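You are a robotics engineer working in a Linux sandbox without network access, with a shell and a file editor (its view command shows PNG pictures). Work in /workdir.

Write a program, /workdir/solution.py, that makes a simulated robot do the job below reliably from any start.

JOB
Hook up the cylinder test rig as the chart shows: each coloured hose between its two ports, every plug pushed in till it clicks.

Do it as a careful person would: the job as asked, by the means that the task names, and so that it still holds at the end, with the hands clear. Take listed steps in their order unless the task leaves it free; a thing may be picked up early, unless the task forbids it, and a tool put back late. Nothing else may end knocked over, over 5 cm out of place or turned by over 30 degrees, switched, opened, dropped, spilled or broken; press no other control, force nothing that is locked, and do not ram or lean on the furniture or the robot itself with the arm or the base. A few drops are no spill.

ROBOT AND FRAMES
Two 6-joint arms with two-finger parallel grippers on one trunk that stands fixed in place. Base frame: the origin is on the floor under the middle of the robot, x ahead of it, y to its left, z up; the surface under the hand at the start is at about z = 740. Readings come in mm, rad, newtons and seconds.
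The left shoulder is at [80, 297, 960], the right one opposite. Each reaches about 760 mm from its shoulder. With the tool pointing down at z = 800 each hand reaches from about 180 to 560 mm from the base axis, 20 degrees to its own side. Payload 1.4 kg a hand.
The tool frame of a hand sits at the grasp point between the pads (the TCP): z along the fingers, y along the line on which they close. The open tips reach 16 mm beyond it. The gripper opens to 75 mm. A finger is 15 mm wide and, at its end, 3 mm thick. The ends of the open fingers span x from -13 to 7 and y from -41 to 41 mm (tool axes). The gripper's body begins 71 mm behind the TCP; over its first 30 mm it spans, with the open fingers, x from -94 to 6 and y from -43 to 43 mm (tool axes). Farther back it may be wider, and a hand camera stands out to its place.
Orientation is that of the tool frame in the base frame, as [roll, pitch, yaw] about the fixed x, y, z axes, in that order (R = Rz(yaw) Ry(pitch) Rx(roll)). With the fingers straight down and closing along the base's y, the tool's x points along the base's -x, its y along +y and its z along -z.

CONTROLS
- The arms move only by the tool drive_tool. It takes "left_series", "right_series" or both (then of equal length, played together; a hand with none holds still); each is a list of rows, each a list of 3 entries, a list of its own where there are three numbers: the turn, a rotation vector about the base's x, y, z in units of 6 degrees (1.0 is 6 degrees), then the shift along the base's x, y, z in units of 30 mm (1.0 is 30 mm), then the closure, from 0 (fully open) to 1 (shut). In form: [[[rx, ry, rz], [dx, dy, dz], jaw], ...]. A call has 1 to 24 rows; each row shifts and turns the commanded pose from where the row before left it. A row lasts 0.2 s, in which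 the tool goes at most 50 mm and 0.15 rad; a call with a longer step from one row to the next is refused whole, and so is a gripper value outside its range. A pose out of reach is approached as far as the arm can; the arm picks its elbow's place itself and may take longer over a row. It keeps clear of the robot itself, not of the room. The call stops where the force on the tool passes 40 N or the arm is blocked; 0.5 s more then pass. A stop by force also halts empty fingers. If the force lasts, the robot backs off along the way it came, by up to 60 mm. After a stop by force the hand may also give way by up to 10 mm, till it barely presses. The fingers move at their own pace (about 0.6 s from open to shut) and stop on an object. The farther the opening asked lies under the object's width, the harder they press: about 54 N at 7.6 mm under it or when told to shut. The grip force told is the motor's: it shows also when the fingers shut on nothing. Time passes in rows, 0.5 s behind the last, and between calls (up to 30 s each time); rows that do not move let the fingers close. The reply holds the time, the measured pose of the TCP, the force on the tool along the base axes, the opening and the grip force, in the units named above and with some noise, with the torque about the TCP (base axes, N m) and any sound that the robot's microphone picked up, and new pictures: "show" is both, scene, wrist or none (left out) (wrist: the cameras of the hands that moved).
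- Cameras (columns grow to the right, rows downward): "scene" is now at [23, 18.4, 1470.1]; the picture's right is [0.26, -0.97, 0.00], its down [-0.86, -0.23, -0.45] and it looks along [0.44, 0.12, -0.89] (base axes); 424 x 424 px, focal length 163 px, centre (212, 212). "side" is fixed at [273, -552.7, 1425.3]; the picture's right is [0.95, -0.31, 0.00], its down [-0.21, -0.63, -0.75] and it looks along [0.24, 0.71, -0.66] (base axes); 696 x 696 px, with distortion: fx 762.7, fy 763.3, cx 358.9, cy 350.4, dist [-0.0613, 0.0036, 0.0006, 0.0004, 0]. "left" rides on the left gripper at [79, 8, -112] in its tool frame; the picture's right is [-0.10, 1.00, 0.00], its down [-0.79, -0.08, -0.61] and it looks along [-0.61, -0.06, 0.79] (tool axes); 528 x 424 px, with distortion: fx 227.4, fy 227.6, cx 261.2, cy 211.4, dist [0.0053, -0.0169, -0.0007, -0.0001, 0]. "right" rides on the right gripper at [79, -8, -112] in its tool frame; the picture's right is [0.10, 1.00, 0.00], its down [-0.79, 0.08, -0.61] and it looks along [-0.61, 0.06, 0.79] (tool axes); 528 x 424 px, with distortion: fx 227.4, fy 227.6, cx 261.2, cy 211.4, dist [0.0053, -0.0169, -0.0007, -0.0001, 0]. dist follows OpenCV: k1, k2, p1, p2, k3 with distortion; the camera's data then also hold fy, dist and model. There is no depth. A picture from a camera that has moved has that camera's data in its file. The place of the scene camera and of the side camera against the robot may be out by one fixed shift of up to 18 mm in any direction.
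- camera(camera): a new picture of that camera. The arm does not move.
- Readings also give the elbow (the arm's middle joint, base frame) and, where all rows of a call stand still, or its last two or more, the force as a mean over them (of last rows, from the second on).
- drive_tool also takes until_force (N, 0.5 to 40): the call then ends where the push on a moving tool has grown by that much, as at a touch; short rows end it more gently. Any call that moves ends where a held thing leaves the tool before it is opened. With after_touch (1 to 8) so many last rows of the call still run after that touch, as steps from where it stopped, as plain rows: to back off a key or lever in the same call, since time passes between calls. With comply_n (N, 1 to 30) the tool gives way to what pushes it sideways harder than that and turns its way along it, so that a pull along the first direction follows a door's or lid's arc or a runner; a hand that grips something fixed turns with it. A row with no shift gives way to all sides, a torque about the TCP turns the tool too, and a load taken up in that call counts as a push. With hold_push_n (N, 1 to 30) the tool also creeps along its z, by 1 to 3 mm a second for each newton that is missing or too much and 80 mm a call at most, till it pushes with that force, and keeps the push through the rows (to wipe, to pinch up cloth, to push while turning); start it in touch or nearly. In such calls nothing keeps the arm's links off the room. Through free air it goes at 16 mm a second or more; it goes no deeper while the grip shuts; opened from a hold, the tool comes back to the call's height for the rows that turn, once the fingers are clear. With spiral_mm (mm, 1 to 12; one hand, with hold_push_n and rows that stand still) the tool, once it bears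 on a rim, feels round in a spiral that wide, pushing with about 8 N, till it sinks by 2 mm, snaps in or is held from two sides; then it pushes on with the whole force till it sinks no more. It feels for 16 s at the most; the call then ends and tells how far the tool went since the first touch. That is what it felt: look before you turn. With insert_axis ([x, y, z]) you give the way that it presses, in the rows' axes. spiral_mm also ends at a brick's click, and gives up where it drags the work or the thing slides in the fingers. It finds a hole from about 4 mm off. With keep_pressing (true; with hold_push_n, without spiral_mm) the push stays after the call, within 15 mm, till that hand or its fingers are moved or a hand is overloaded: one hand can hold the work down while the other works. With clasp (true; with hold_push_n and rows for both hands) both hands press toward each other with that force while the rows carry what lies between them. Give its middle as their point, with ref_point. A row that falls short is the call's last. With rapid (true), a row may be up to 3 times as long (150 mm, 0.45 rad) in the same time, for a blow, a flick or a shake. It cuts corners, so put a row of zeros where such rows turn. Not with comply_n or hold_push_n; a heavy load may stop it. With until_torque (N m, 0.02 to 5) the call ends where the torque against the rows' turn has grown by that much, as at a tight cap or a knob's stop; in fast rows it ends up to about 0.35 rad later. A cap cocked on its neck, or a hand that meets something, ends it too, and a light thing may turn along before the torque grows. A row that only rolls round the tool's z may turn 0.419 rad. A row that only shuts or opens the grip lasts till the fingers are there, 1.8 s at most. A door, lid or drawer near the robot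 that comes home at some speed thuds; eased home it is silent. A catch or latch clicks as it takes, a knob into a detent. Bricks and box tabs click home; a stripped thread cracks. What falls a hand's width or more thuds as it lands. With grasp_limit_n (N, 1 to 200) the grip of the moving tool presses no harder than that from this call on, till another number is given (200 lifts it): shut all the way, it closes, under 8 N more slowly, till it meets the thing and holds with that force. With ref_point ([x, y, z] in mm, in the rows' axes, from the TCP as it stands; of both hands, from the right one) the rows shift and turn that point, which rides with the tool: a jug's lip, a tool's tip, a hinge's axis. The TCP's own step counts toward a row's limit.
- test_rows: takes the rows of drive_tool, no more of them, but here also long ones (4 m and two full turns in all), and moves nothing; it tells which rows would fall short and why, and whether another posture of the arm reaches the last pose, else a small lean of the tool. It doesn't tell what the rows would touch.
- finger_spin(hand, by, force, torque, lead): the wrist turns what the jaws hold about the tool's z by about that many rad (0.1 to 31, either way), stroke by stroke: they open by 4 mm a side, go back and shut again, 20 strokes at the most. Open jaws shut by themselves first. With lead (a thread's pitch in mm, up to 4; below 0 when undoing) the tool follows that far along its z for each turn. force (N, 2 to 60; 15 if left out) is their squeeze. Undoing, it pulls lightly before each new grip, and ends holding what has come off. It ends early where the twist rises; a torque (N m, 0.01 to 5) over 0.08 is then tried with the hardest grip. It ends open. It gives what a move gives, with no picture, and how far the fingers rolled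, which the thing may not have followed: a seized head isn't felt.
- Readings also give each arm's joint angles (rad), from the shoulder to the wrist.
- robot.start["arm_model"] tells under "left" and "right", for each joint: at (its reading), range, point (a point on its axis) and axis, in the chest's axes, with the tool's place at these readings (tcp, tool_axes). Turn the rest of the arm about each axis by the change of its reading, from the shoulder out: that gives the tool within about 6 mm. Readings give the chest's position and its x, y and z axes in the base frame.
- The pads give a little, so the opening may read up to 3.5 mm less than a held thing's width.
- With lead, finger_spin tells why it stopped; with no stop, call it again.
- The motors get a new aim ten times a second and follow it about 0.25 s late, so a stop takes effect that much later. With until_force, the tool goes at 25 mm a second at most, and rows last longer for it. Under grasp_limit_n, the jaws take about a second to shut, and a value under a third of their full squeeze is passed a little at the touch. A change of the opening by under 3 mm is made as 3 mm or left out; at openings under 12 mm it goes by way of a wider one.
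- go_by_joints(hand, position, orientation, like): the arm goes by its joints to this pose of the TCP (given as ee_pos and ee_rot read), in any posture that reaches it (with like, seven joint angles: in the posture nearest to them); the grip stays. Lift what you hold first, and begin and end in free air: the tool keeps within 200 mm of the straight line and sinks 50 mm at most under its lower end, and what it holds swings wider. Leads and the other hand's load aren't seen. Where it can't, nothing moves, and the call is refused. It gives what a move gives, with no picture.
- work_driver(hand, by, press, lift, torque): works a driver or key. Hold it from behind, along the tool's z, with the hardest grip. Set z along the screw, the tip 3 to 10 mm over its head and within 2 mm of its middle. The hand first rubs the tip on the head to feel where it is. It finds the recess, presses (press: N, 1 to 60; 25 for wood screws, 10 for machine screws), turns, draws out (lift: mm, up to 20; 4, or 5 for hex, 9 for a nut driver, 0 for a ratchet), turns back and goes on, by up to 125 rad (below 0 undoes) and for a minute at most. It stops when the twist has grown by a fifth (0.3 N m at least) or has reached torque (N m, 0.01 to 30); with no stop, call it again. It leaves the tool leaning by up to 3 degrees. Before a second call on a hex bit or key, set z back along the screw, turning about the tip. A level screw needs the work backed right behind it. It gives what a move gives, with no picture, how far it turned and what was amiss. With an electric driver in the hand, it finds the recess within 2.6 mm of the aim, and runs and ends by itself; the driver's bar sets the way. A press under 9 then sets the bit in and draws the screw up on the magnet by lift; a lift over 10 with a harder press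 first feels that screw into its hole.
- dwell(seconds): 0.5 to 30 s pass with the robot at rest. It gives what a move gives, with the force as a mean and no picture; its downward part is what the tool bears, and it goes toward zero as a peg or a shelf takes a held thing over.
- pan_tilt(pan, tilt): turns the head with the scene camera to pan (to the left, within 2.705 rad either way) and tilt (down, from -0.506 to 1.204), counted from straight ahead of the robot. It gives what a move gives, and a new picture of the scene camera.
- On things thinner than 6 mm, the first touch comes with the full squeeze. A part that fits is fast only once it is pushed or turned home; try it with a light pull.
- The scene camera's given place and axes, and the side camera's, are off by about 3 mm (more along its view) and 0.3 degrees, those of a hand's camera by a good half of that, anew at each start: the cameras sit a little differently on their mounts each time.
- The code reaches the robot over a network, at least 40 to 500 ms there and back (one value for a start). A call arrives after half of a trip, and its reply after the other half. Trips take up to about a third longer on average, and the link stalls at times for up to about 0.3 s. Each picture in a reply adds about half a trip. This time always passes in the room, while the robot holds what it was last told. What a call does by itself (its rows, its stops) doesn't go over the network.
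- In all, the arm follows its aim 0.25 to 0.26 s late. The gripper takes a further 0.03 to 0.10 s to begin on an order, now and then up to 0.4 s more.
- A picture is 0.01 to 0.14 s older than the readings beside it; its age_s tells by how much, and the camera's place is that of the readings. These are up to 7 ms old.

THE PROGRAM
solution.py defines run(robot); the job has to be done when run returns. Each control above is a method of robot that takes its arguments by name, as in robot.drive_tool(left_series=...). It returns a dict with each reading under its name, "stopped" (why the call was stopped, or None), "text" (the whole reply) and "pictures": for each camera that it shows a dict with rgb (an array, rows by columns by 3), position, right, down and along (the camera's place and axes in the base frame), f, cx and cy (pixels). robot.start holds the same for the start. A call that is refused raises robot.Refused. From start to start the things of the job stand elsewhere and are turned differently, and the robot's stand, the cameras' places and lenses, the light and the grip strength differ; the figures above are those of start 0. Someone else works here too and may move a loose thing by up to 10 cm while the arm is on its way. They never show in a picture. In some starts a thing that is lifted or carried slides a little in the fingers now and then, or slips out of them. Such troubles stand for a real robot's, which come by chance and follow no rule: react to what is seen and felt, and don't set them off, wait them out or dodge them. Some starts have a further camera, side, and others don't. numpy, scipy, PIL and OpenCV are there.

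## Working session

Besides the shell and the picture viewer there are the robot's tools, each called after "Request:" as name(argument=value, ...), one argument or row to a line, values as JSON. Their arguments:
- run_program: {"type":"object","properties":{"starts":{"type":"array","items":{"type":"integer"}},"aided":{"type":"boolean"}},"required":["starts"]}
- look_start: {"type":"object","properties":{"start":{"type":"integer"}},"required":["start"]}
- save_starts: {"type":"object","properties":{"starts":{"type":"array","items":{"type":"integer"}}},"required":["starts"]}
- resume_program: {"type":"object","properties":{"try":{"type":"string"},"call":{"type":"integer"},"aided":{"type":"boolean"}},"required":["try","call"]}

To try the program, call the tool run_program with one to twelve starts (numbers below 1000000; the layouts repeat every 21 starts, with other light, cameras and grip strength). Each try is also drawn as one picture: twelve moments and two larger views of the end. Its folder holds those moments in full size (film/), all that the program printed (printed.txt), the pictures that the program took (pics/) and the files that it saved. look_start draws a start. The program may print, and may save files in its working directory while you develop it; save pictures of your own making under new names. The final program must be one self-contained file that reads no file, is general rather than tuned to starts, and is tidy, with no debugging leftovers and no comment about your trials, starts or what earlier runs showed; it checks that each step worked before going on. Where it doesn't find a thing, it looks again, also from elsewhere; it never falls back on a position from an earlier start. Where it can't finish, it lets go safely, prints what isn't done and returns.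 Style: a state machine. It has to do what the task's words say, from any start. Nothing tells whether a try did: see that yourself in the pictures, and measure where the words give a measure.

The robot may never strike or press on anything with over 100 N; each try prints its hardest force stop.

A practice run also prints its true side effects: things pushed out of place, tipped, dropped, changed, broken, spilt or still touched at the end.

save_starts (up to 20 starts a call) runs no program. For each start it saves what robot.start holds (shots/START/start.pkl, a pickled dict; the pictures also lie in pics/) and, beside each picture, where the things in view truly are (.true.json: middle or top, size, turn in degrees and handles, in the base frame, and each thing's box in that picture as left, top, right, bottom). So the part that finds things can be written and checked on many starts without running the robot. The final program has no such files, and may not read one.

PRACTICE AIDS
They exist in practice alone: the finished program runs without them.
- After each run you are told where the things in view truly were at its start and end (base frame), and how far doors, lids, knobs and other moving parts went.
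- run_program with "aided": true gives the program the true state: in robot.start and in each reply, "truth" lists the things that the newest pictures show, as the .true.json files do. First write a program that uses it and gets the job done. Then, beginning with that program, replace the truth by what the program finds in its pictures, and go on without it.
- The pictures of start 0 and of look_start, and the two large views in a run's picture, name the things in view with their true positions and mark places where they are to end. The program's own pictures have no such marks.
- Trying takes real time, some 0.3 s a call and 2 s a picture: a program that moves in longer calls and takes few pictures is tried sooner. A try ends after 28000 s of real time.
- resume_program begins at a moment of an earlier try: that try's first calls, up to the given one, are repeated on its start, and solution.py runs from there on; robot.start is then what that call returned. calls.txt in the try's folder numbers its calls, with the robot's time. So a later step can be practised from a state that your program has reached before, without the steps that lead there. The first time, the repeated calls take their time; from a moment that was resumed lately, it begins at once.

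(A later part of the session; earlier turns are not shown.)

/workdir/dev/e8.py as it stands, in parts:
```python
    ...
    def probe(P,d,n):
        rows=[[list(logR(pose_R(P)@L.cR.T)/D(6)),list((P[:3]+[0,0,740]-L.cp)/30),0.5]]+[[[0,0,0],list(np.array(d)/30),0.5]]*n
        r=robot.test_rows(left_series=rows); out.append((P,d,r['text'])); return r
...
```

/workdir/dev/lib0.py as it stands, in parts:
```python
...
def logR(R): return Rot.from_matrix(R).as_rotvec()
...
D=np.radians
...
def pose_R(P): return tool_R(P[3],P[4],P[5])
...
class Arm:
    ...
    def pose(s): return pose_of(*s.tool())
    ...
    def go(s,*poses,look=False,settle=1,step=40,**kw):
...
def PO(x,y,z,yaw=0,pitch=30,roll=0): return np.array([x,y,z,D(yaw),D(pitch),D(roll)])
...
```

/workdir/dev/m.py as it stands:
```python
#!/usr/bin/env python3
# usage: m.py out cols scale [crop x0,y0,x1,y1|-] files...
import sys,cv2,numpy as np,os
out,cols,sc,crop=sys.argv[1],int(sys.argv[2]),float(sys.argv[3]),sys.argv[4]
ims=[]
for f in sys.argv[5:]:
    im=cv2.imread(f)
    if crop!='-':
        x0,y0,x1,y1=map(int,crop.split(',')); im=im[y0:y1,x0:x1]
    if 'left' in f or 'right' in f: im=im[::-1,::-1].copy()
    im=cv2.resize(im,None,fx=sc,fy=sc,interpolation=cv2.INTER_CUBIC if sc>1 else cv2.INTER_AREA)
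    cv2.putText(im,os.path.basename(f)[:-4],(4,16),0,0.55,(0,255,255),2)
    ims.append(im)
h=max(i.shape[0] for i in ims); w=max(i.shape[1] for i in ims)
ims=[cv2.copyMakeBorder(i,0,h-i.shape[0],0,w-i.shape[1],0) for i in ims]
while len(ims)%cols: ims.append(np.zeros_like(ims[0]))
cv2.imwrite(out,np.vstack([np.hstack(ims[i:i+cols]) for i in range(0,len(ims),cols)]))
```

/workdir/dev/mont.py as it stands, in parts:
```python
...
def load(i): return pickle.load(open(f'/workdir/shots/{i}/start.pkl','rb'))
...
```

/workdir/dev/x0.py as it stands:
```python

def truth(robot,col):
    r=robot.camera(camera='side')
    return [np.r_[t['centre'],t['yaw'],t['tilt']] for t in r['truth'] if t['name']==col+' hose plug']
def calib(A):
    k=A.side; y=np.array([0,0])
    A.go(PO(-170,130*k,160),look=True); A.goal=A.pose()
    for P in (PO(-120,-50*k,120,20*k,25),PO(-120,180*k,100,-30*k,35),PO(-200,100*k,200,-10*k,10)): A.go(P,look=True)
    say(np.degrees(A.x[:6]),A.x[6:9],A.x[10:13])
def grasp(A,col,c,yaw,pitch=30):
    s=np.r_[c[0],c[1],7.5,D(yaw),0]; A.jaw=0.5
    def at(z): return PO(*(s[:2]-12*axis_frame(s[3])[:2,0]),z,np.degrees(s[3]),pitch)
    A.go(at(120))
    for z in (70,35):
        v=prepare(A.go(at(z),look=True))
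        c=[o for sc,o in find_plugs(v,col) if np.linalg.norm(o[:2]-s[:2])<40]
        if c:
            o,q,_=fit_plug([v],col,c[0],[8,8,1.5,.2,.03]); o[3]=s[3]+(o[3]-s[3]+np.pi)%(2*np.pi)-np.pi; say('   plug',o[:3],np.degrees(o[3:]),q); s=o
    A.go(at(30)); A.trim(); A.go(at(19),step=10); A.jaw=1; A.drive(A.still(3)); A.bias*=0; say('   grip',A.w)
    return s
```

```bash
cd /workdir/dev; cat > t8.py <<'E'
from lib0 import *
import re
out=pickle.load(open('../runs/013_start2/probe.pkl','rb')); last=None
for P,d,t in out[1:]:
    key=(P[1],P[2],round(np.degrees(P[4])),round(np.degrees(P[5])))
    if key!=last: print('\ny,z,pitch,roll',[int(k) for k in key],end=': '); last=key
    m=re.search(r'\(row (\d+): (.*?); short by ([\d.]+) mm',t)
    if m:
        why=m[2]; w='B' if "robot's body" in why else 'O' if 'other arm' in why else why[4:34]
        print('%d:%d%s'%(round(np.degrees(P[3])),P[0]-10*(int(m[1])-1)+float(m[3]),w),end=' ')
    else: print('%d:ok'%round(np.degrees(P[3])),end=' ')
E
python3 t8.py
```

```text
y,z,pitch,roll [0, 19, 30, 0]: -160:366t 6 at its end (1 is at the sh -140:246B -120:245B -105:238B -90:228B -75:237B -60:239B -45:270B -30:294B 0:314B 30:304B 
y,z,pitch,roll [0, 19, 15, 0]: -160:257B -140:262B -120:256B -105:245B -90:228B -75:232B -60:231B -45:256B -30:278B 0:295B 30:287B 
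y,z,pitch,roll [0, 19, 40, 0]: -160:370t 6 at its end (1 is at the sh -140:231B -120:235B -105:234B -90:228B -75:237B -60:244B -45:275B -30:300B 0:320B 30:309B 
y,z,pitch,roll [0, 19, 30, -20]: -160:374t 4 at its end (1 is at the sh -140:218B -120:212B -105:205B -90:209B -75:216B -60:224B -45:256B -30:285B 0:314B 30:313B 
y,z,pitch,roll [0, 19, 30, 20]: -160:369t 6 at its end (1 is at the sh -140:263B -120:269B -105:268B -90:261B -75:249B -60:261B -45:285B -30:304B 0:314B 30:293B 
y,z,pitch,roll [0, 80, 30, 0]: -160:363t 6 at its end (1 is at the sh -140:214B -120:219B -105:218B -90:223B -75:230B -60:231B -45:227B -30:220B 0:194B 30:219B 
y,z,pitch,roll [0, 160, 30, 0]: -160:363t 4, 6 at its end (1 is at the -140:ok -120:ok -105:ok -90:ok -75:ok -60:ok -45:ok -30:ok 0:135B 30:ok 
y,z,pitch,roll [0, 240, 30, 0]: -160:386t 4 at its end (1 is at the sh -140:370t 4 at its end (1 is at the sh -120:ok -105:ok -90:ok -75:ok -60:ok -45:ok -30:ok 0:135B 30:158t 4 at its end (1 is at the sh 
y,z,pitch,roll [100, 19, 30, 0]: -120:245B -90:228B -60:240B 0:315B 60:256B 90:392t 6 at its end (1 is at the sh 120:415t 6 at its end (1 is at the sh 
y,z,pitch,roll [200, 19, 30, 0]: -120:245B -90:228B -60:240B 0:315B 60:256B 90:368t 6 at its end (1 is at the sh 120:418t 6 at its end (1 is at the sh 
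y,z,pitch,roll [300, 19, 30, 0]: -120:409t 6 at its end (1 is at the sh -90:228B -60:238B 0:315B 60:256B 90:229B 120:406t 6 at its end (1 is at the sh 
y,z,pitch,roll [400, 19, 30, 0]: -120:460t 6 at its end (1 is at the sh -90:371t 6 at its end (1 is at the sh -60:238B 0:314B 60:256B 90:229B 120:245B 
```

```bash
cd /workdir/dev; cat > t9.py <<'E'
from lib0 import *
import re
from scipy.optimize import least_squares
out=pickle.load(open('../runs/013_start2/probe.pkl','rb')); data=[]
for P,d,t in out[1:]:
    m=re.search(r'\(row (\d+): (.*?); short by ([\d.]+) mm',t)
    if m and "robot's body" in m[2] and int(m[1])>1 and P[1]<=100: data.append((P,P[0]-10*(int(m[1])-1)+float(m[3])))
def box(x0,x1,y0,y1,z0,z1,n=9):
    g=np.linspace(0,1,n); pts=[]
    for a in range(3):
        for i in (0,1):
            for j in (0,1):
                u=np.zeros((n,3)); u[:,a]=g; u[:,(a+1)%3]=i; u[:,(a+2)%3]=j; pts.append(u)
    return np.vstack(pts)*[x1-x0,y1-y0,z1-z0]+[x0,y0,z0]
def pred(p,P):
    xb,zt,zb,hw,x0,x1,cr,fw=p
    pts=np.vstack([box(x0,x1,-hw,hw,-101,-65,25),box(79-cr,79+cr,8-cr,8+cr,-112-cr,-112+cr),box(-15,7,-fw,fw,-65,14,25),box(0,79,0,16,-120,-105,25)])
    W=pts@pose_R(P).T; z=W[:,2]+P[2]
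    m=15; dz=np.maximum(np.maximum(z-zt,zb-z),0); ok=dz<m
    return (xb+np.sqrt(m*m-dz[ok]**2)-W[ok,0]).max() if ok.any() else 130
best=None
for zt in (105,115,125,135):
  for zb in (0,50,70):
    r=least_squares(lambda p:[pred(p,P)-x for P,x in data],[160,zt,zb,50,-94,6,15,35],diff_step=0.03,loss='soft_l1',f_scale=3)
    if best is None or r.cost<best.cost: best=r
print(best.x.round(1),best.cost); last=None
for (P,x),e in zip(data,best.fun):
    key=(P[1],P[2],round(np.degrees(P[4])),round(np.degrees(P[5])))
    if key!=last: print('\n',[int(k) for k in key],end=': '); last=key
    print('%d:%+d'%(round(np.degrees(P[3])),e),end=' ')
E
python3 t9.py; python3 m.py v.png 2 1.3 - ../shots/7/pics/000_side.png ../shots/12/pics/000_side.png
```

```text
[165.4 113.1  64.4  48.  -85.3 -11.4   5.7  40.3] 360.4944804903942

 [0, 19, 30, 0]: -140:-3 -120:-3 -105:-1 -90:+0 -75:+0 -60:+5 -45:+2 -30:+0 0:-1 30:-2 
 [0, 19, 15, 0]: -160:+1 -140:+0 -120:-1 -105:-1 -90:+0 -75:-1 -60:+3 -45:+2 -30:-1 0:-2 30:-2 
 [0, 19, 40, 0]: -140:-6 -120:-5 -105:-3 -90:+0 -75:+4 -60:+6 -45:+2 -30:-1 0:-2 30:-2 
 [0, 19, 30, -20]: -140:-8 -120:-7 -105:+2 -90:-1 -75:-2 -60:+2 -45:+1 -30:-1 0:-1 30:-1 
 [0, 19, 30, 20]: -140:+0 -120:+0 -105:+2 -90:+5 -75:+16 -60:+6 -45:+1 -30:+0 0:-1 30:-1 
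 [0, 80, 30, 0]: -140:+7 -120:+6 -105:+6 -90:-2 -75:-3 -60:-1 -45:+2 -30:+5 0:+15 30:+6 
 [0, 160, 30, 0]: 0:-5 
 [0, 240, 30, 0]: 0:-5 
 [100, 19, 30, 0]: -120:-3 -90:+0 -60:+4 0:-2 60:+2 
```

View /workdir/dev/v.png

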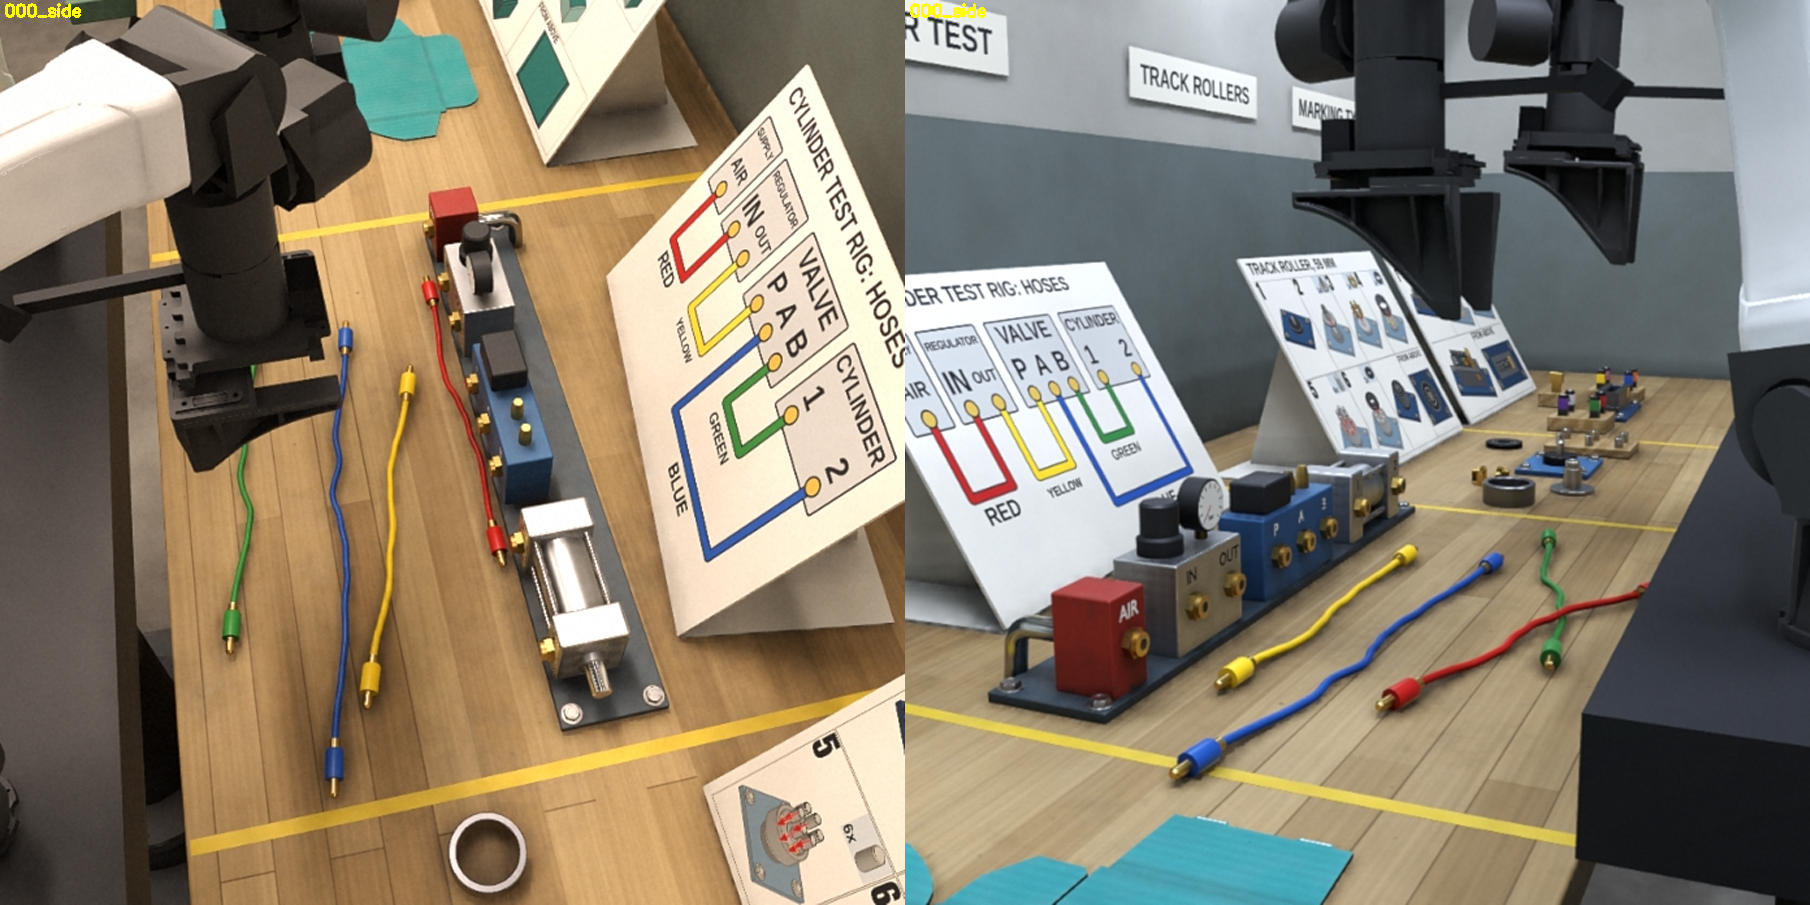

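```bash
cd /workdir/dev; cat > e8.py <<'E'

def run(robot):
    L=Arm(robot,'left'); A=Arm(robot,'right'); out=[]
    for a in (L,A): a.x[6:9]=0,0,740; a.goal=a.pose()
    A.go(PO(300,-480,200,0,20)); L.jaw=0.72; L.go(PO(330,50,130,-45,20))
    def probe(P,d,n):
        rows=[[list(logR(pose_R(P)@L.cR.T)/D(6)),list((P[:3]+[0,0,740]-L.cp)/30),L.jaw]]+[[[0,0,0],list(np.array(d)/30),L.jaw]]*n
        r=robot.test_rows(left_series=rows); out.append((P,d,r['text'])); return r
    r=probe(PO(340,0,19,-90),[-10,0,0],23)
    for z,pitch,roll in ((15,30,0),(15,30,-10),(15,30,-20),(15,30,-30),(15,30,-45),(15,45,-20),(15,10,-20),(48,30,0),(48,40,0),(110,30,0)):
        for yaw in (-135,-120,-105,-90,-75,-60,-30,0):
            probe(PO(340,0,z,yaw,pitch,roll),[-10,0,0],23)
    for x in (390,440,490):
        for pitch in (30,40):
            for roll in (0,-15,-30): probe(PO(x+16,200,48,0,pitch,-roll),[0,-20,0],23)
    pickle.dump(out,open('probe.pkl','wb'))
E
cat lib0.py x0.py e8.py > ../solution.py; sed -i 's/013_start2/014_start2/; s/P\[0\]-10\*(int(m\[1\])-1)+float(m\[3\])/(P[0]-10*(int(m[1])-1) if d[0] else P[1]-20*(int(m[1])-1))+float(m[3])/' t8.py
```

```text
(no output)
```

Request:
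run_program(
  starts=[2],
)

```text
start 2: the program ran to its end; ended at 15 s after 101 calls; force stops 0; side effects: none; picture: runs/014_start2/film.png
truly, at the start (base frame, mm): red air hose middle [464.0, 155.0, 746.0]; red hose plug middle [419.0, 305.0, 747.0], turned -166.0 degrees; red hose plug middle [517.0, 8.0, 748.0], turned 40.0 degrees; yellow air hose middle [500.0, 66.0, 746.0]; yellow hose plug middle [501.0, 222.0, 748.0], turned 0.0 degrees; yellow hose plug middle [510.0, -90.0, 748.0], turned -177.0 degrees; green air hose middle [359.0, -126.0, 744.0]; green hose plug middle [342.0, 29.0, 747.0], turned -176.0 degrees; green hose plug middle [376.0, -281.0, 747.0], turned 6.0 degrees; blue air hose middle [472.0, -25.0, 744.0]; blue hose plug middle [426.0, 191.0, 747.0], turned 9.0 degrees; blue hose plug middle [519.0, -241.0, 747.0], turned 10.0 degrees; steel tyre middle [453.0, -370.0, 752.0], turned -90.0 degrees; teal mailer right inner wall middle [383.0, 406.0, 741.0], turned to 0.0 degrees (shut 90.0, open 0.0); flanged inner race middle [398.0, -450.0, 758.0], turned -90.0 degrees; teal mailer right wall top middle [383.0, 435.0, 741.0], turned to 0.0 degrees (shut 90.0, open 0.0)
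truly, at the end (base frame, mm): red air hose middle [464.0, 155.0, 746.0]; red hose plug middle [419.0, 305.0, 747.0], turned -166.0 degrees; red hose plug middle [517.0, 8.0, 748.0], turned 40.0 degrees; yellow air hose middle [500.0, 66.0, 746.0]; yellow hose plug middle [501.0, 222.0, 748.0], turned 0.0 degrees; yellow hose plug middle [510.0, -90.0, 748.0], turned -177.0 degrees; green air hose middle [359.0, -126.0, 744.0]; green hose plug middle [342.0, 29.0, 747.0], turned -176.0 degrees; green hose plug middle [376.0, -281.0, 747.0], turned 6.0 degrees; blue air hose middle [472.0, -25.0, 744.0]; blue hose plug middle [426.0, 191.0, 747.0], turned 9.0 degrees; blue hose plug middle [519.0, -241.0, 747.0], turned 10.0 degrees; flanged inner race middle [398.0, -450.0, 758.0], turned -90.0 degrees; steel tyre middle [453.0, -370.0, 752.0], turned -90.0 degrees; brass cage middle [498.0, -455.0, 749.0], turned -80.0 degrees; roller block middle [423.0, -700.0, 746.0], turned -90.0 degrees
truly, parts that move: teal mailer right inner wall turns from 90 (shut) to 0 (open) degrees: 0 at the start, 0 to 0 on the way, 0 at the end; teal mailer right wall top turns from 90 (shut) to 0 (open) degrees: 0 at the start, 0 to 0 on the way, 0 at the end
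```

```bash
cd /workdir/dev; python3 t8.py
```

```text
y,z,pitch,roll [0, 15, 30, 0]: -135:227B -120:222B -105:214B -90:207B -75:211B -60:238B -30:294B 0:315B 
y,z,pitch,roll [0, 15, 30, -10]: -135:215B -120:208B -105:197B -90:192B -75:200B -60:231B -30:289B 0:315B 
y,z,pitch,roll [0, 15, 30, -20]: -135:204B -120:192B -105:181B -90:183B -75:191B -60:224B -30:285B 0:315B 
y,z,pitch,roll [0, 15, 30, -30]: -135:350t 4 at its end (1 is at the sh -120:178B -105:172B -90:175B -75:182B -60:217B -30:280B 0:315B 
y,z,pitch,roll [0, 15, 30, -45]: -135:374t 4 at its end (1 is at the sh -120:363t 4 at its end (1 is at the sh -105:347t 4 at its end (1 is at the sh -90:165B -75:171B -60:205B -30:274B 0:314B 
y,z,pitch,roll [0, 15, 45, -20]: -135:181B -120:177B -105:175B -90:186B -75:197B -60:219B -30:273B 0:300B 
y,z,pitch,roll [0, 15, 10, -20]: -135:229B -120:214B -105:195B -90:181B -75:184B -60:195B -30:251B 0:286B 
y,z,pitch,roll [0, 48, 30, 0]: -135:211B -120:209B -105:204B -90:201B -75:211B -60:238B -30:294B 0:315B 
y,z,pitch,roll [0, 48, 40, 0]: -135:198B -120:201B -105:199B -90:201B -75:215B -60:244B -30:301B 0:321B 
y,z,pitch,roll [0, 110, 30, 0]: -135:187B -120:186B -105:184B -90:184B -75:185B -60:186B -30:184B 0:177B 
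y,z,pitch,roll [200, 48, 30, 0]: 0:-166arm can't take that pose from  
y,z,pitch,roll [200, 48, 30, 15]: 0:-105arm can't take that pose from  
y,z,pitch,roll [200, 48, 30, 30]: 0:-50arm can't take that pose from  
y,z,pitch,roll [200, 48, 40, 0]: 0:-190arm is stretched 
y,z,pitch,roll [200, 48, 40, 15]: 0:-136arm can't take that pose from  
y,z,pitch,roll [200, 48, 40, 30]: 0:-81arm can't take that pose from  
y,z,pitch,roll [200, 48, 30, 0]: 0:-135arm can't take that pose from  
y,z,pitch,roll [200, 48, 30, 15]: 0:-75arm can't take that pose from  
y,z,pitch,roll [200, 48, 30, 30]: 0:-21arm can't take that pose from  
y,z,pitch,roll [200, 48, 40, 0]: 0:-166arm is stretched 
y,z,pitch,roll [200, 48, 40, 15]: 0:-110arm can't take that pose from  
y,z,pitch,roll [200, 48, 40, 30]: 0:-59arm can't take that pose from  
y,z,pitch,roll [200, 48, 30, 0]: 0:-91arm is stretched 
y,z,pitch,roll [200, 48, 30, 15]: 0:-37arm can't take that pose from  
y,z,pitch,roll [200, 48, 30, 30]: 0:15arm can't take that pose from  
y,z,pitch,roll [200, 48, 40, 0]: 0:-133arm is stretched 
y,z,pitch,roll [200, 48, 40, 15]: 0:-78arm is stretched 
y,z,pitch,roll [200, 48, 40, 30]: 0:-29arm can't take that pose from  
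```

```bash
cd /workdir/dev; cat > t9.py <<'E'
from lib0 import *
import re
from scipy.optimize import least_squares
data=[]
for run,w in (('013',75),('014',21)):
  for P,d,t in pickle.load(open('../runs/%s_start2/probe.pkl'%run,'rb'))[1:]:
    m=re.search(r'\(row (\d+): (.*?); short by ([\d.]+) mm',t)
    if m and "robot's body" in m[2] and int(m[1])>1 and P[1]<=0 and P[2]<150: data.append((P,w,P[0]-10*(int(m[1])-1)+float(m[3])))
def hull(C,n=12):
    C=np.array(C,float); g=np.linspace(0,1,n)[:,None,None,None]
    return (C[:,None]*g+C[None]*(1-g)).reshape(-1,3)
def pred(p,P,w):
    xb,zt,zb,hw,x0,x1,cr,f0,f1,fx,fy=p; m=10
    F=hull([(7,f0,13),(-5,f0,16),(6,f1,-62),(fx,fy,-62)])+[0,w/2,0]
    pts=np.vstack([F,F*[1,-1,1],hull([(x,y,z) for x in (x0,x1) for y in (-hw,hw) for z in (-72,-85)]),np.array([(79+a*cr,8+b*cr,-112+c*cr) for a in (-1,1) for b in (-1,1) for c in (-1,1)]),hull([(79,8,-118),(0,8,-118)])])
    W=pts@pose_R(P).T; z=W[:,2]+P[2]
    dz=np.maximum(np.maximum(z-zt,zb-z),0); ok=dz<m
    return (xb+np.sqrt(m*m-dz[ok]**2)-W[ok,0]).max() if ok.any() else 130
best=None
for zt in (115,125):
  for zb in (0,25,50):
    r=least_squares(lambda p:[pred(p,P,w)-x for P,w,x in data],[160,zt,zb,43,-70,6,15,3,24,-80,5],diff_step=0.03,loss='soft_l1',f_scale=2)
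    if best is None or r.cost<best.cost: best=r
print(best.x.round(1),best.cost); last=None
for (P,w,x),e in zip(data,best.fun):
    key=(w,P[2],round(np.degrees(P[4])),round(np.degrees(P[5])))
    if key!=last: print('\n',[int(k) for k in key],end=': '); last=key
    print('%d:%+d'%(round(np.degrees(P[3])),e),end=' ')
E
python3 t9.py
```

```text
[160.9 110.1  63.5  31.5 -71.3  -2.   11.8  -4.9  20.9 -88.4  22.4] 242.0709416244502

 [75, 19, 30, 0]: -140:-4 -120:-2 -105:+0 -90:+2 -75:+0 -60:+5 -45:+2 -30:+0 0:-2 30:-1 
 [75, 19, 15, 0]: -160:+0 -140:+0 -120:+1 -105:+1 -90:+2 -75:+0 -60:+1 -45:+0 -30:-2 0:-5 30:-3 
 [75, 19, 40, 0]: -140:-3 -120:-1 -105:-1 -90:+2 -75:+1 -60:+0 -45:+0 -30:-2 0:-4 30:-3 
 [75, 19, 30, -20]: -140:+0 -120:+0 -105:+1 -90:+0 -75:+0 -60:+1 -45:+1 -30:-1 0:-2 30:+0 
 [75, 19, 30, 20]: -140:+0 -120:+2 -105:+1 -90:+0 -75:+0 -60:+1 -45:+2 -30:+0 0:-2 30:-1 
 [75, 80, 30, 0]: -140:+2 -120:+0 -105:+0 -90:-1 -75:-3 -60:-2 -45:-1 -30:-1 0:+2 30:+0 
 [21, 15, 30, 0]: -135:-1 -120:+0 -105:+0 -90:-3 -75:+0 -60:+6 -30:+0 0:-3 
 [21, 15, 30, -10]: -135:-3 -120:-3 -105:+0 -90:+0 -75:+1 -60:+4 -30:+0 0:-3 
 [21, 15, 30, -20]: -135:-4 -120:-1 -105:+0 -90:+0 -75:+0 -60:+1 -30:-1 0:-3 
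 [21, 15, 30, -30]: -120:+2 -105:+0 -90:+0 -75:+0 -60:+0 -30:-1 0:-3 
 [21, 15, 30, -45]: -90:-2 -75:+0 -60:+0 -30:-2 0:-2 
 [21, 15, 45, -20]: -135:+2 -120:+3 -105:+1 -90:+0 -75:+1 -60:+3 -30:+2 0:-1 
 [21, 15, 10, -20]: -135:+0 -120:+0 -105:+0 -90:+0 -75:+0 -60:+7 -30:+0 0:-4 
 [21, 48, 30, 0]: -135:+1 -120:+0 -105:-1 -90:+1 -75:+0 -60:+6 -30:+0 0:-3 
 [21, 48, 40, 0]: -135:+5 -120:+1 -105:+0 -90:+1 -75:+0 -60:+4 -30:+0 0:-1 
 [21, 110, 30, 0]: -135:+0 -120:+0 -105:-1 -90:+0 -75:+0 -60:+0 -30:+0 0:+2 
```

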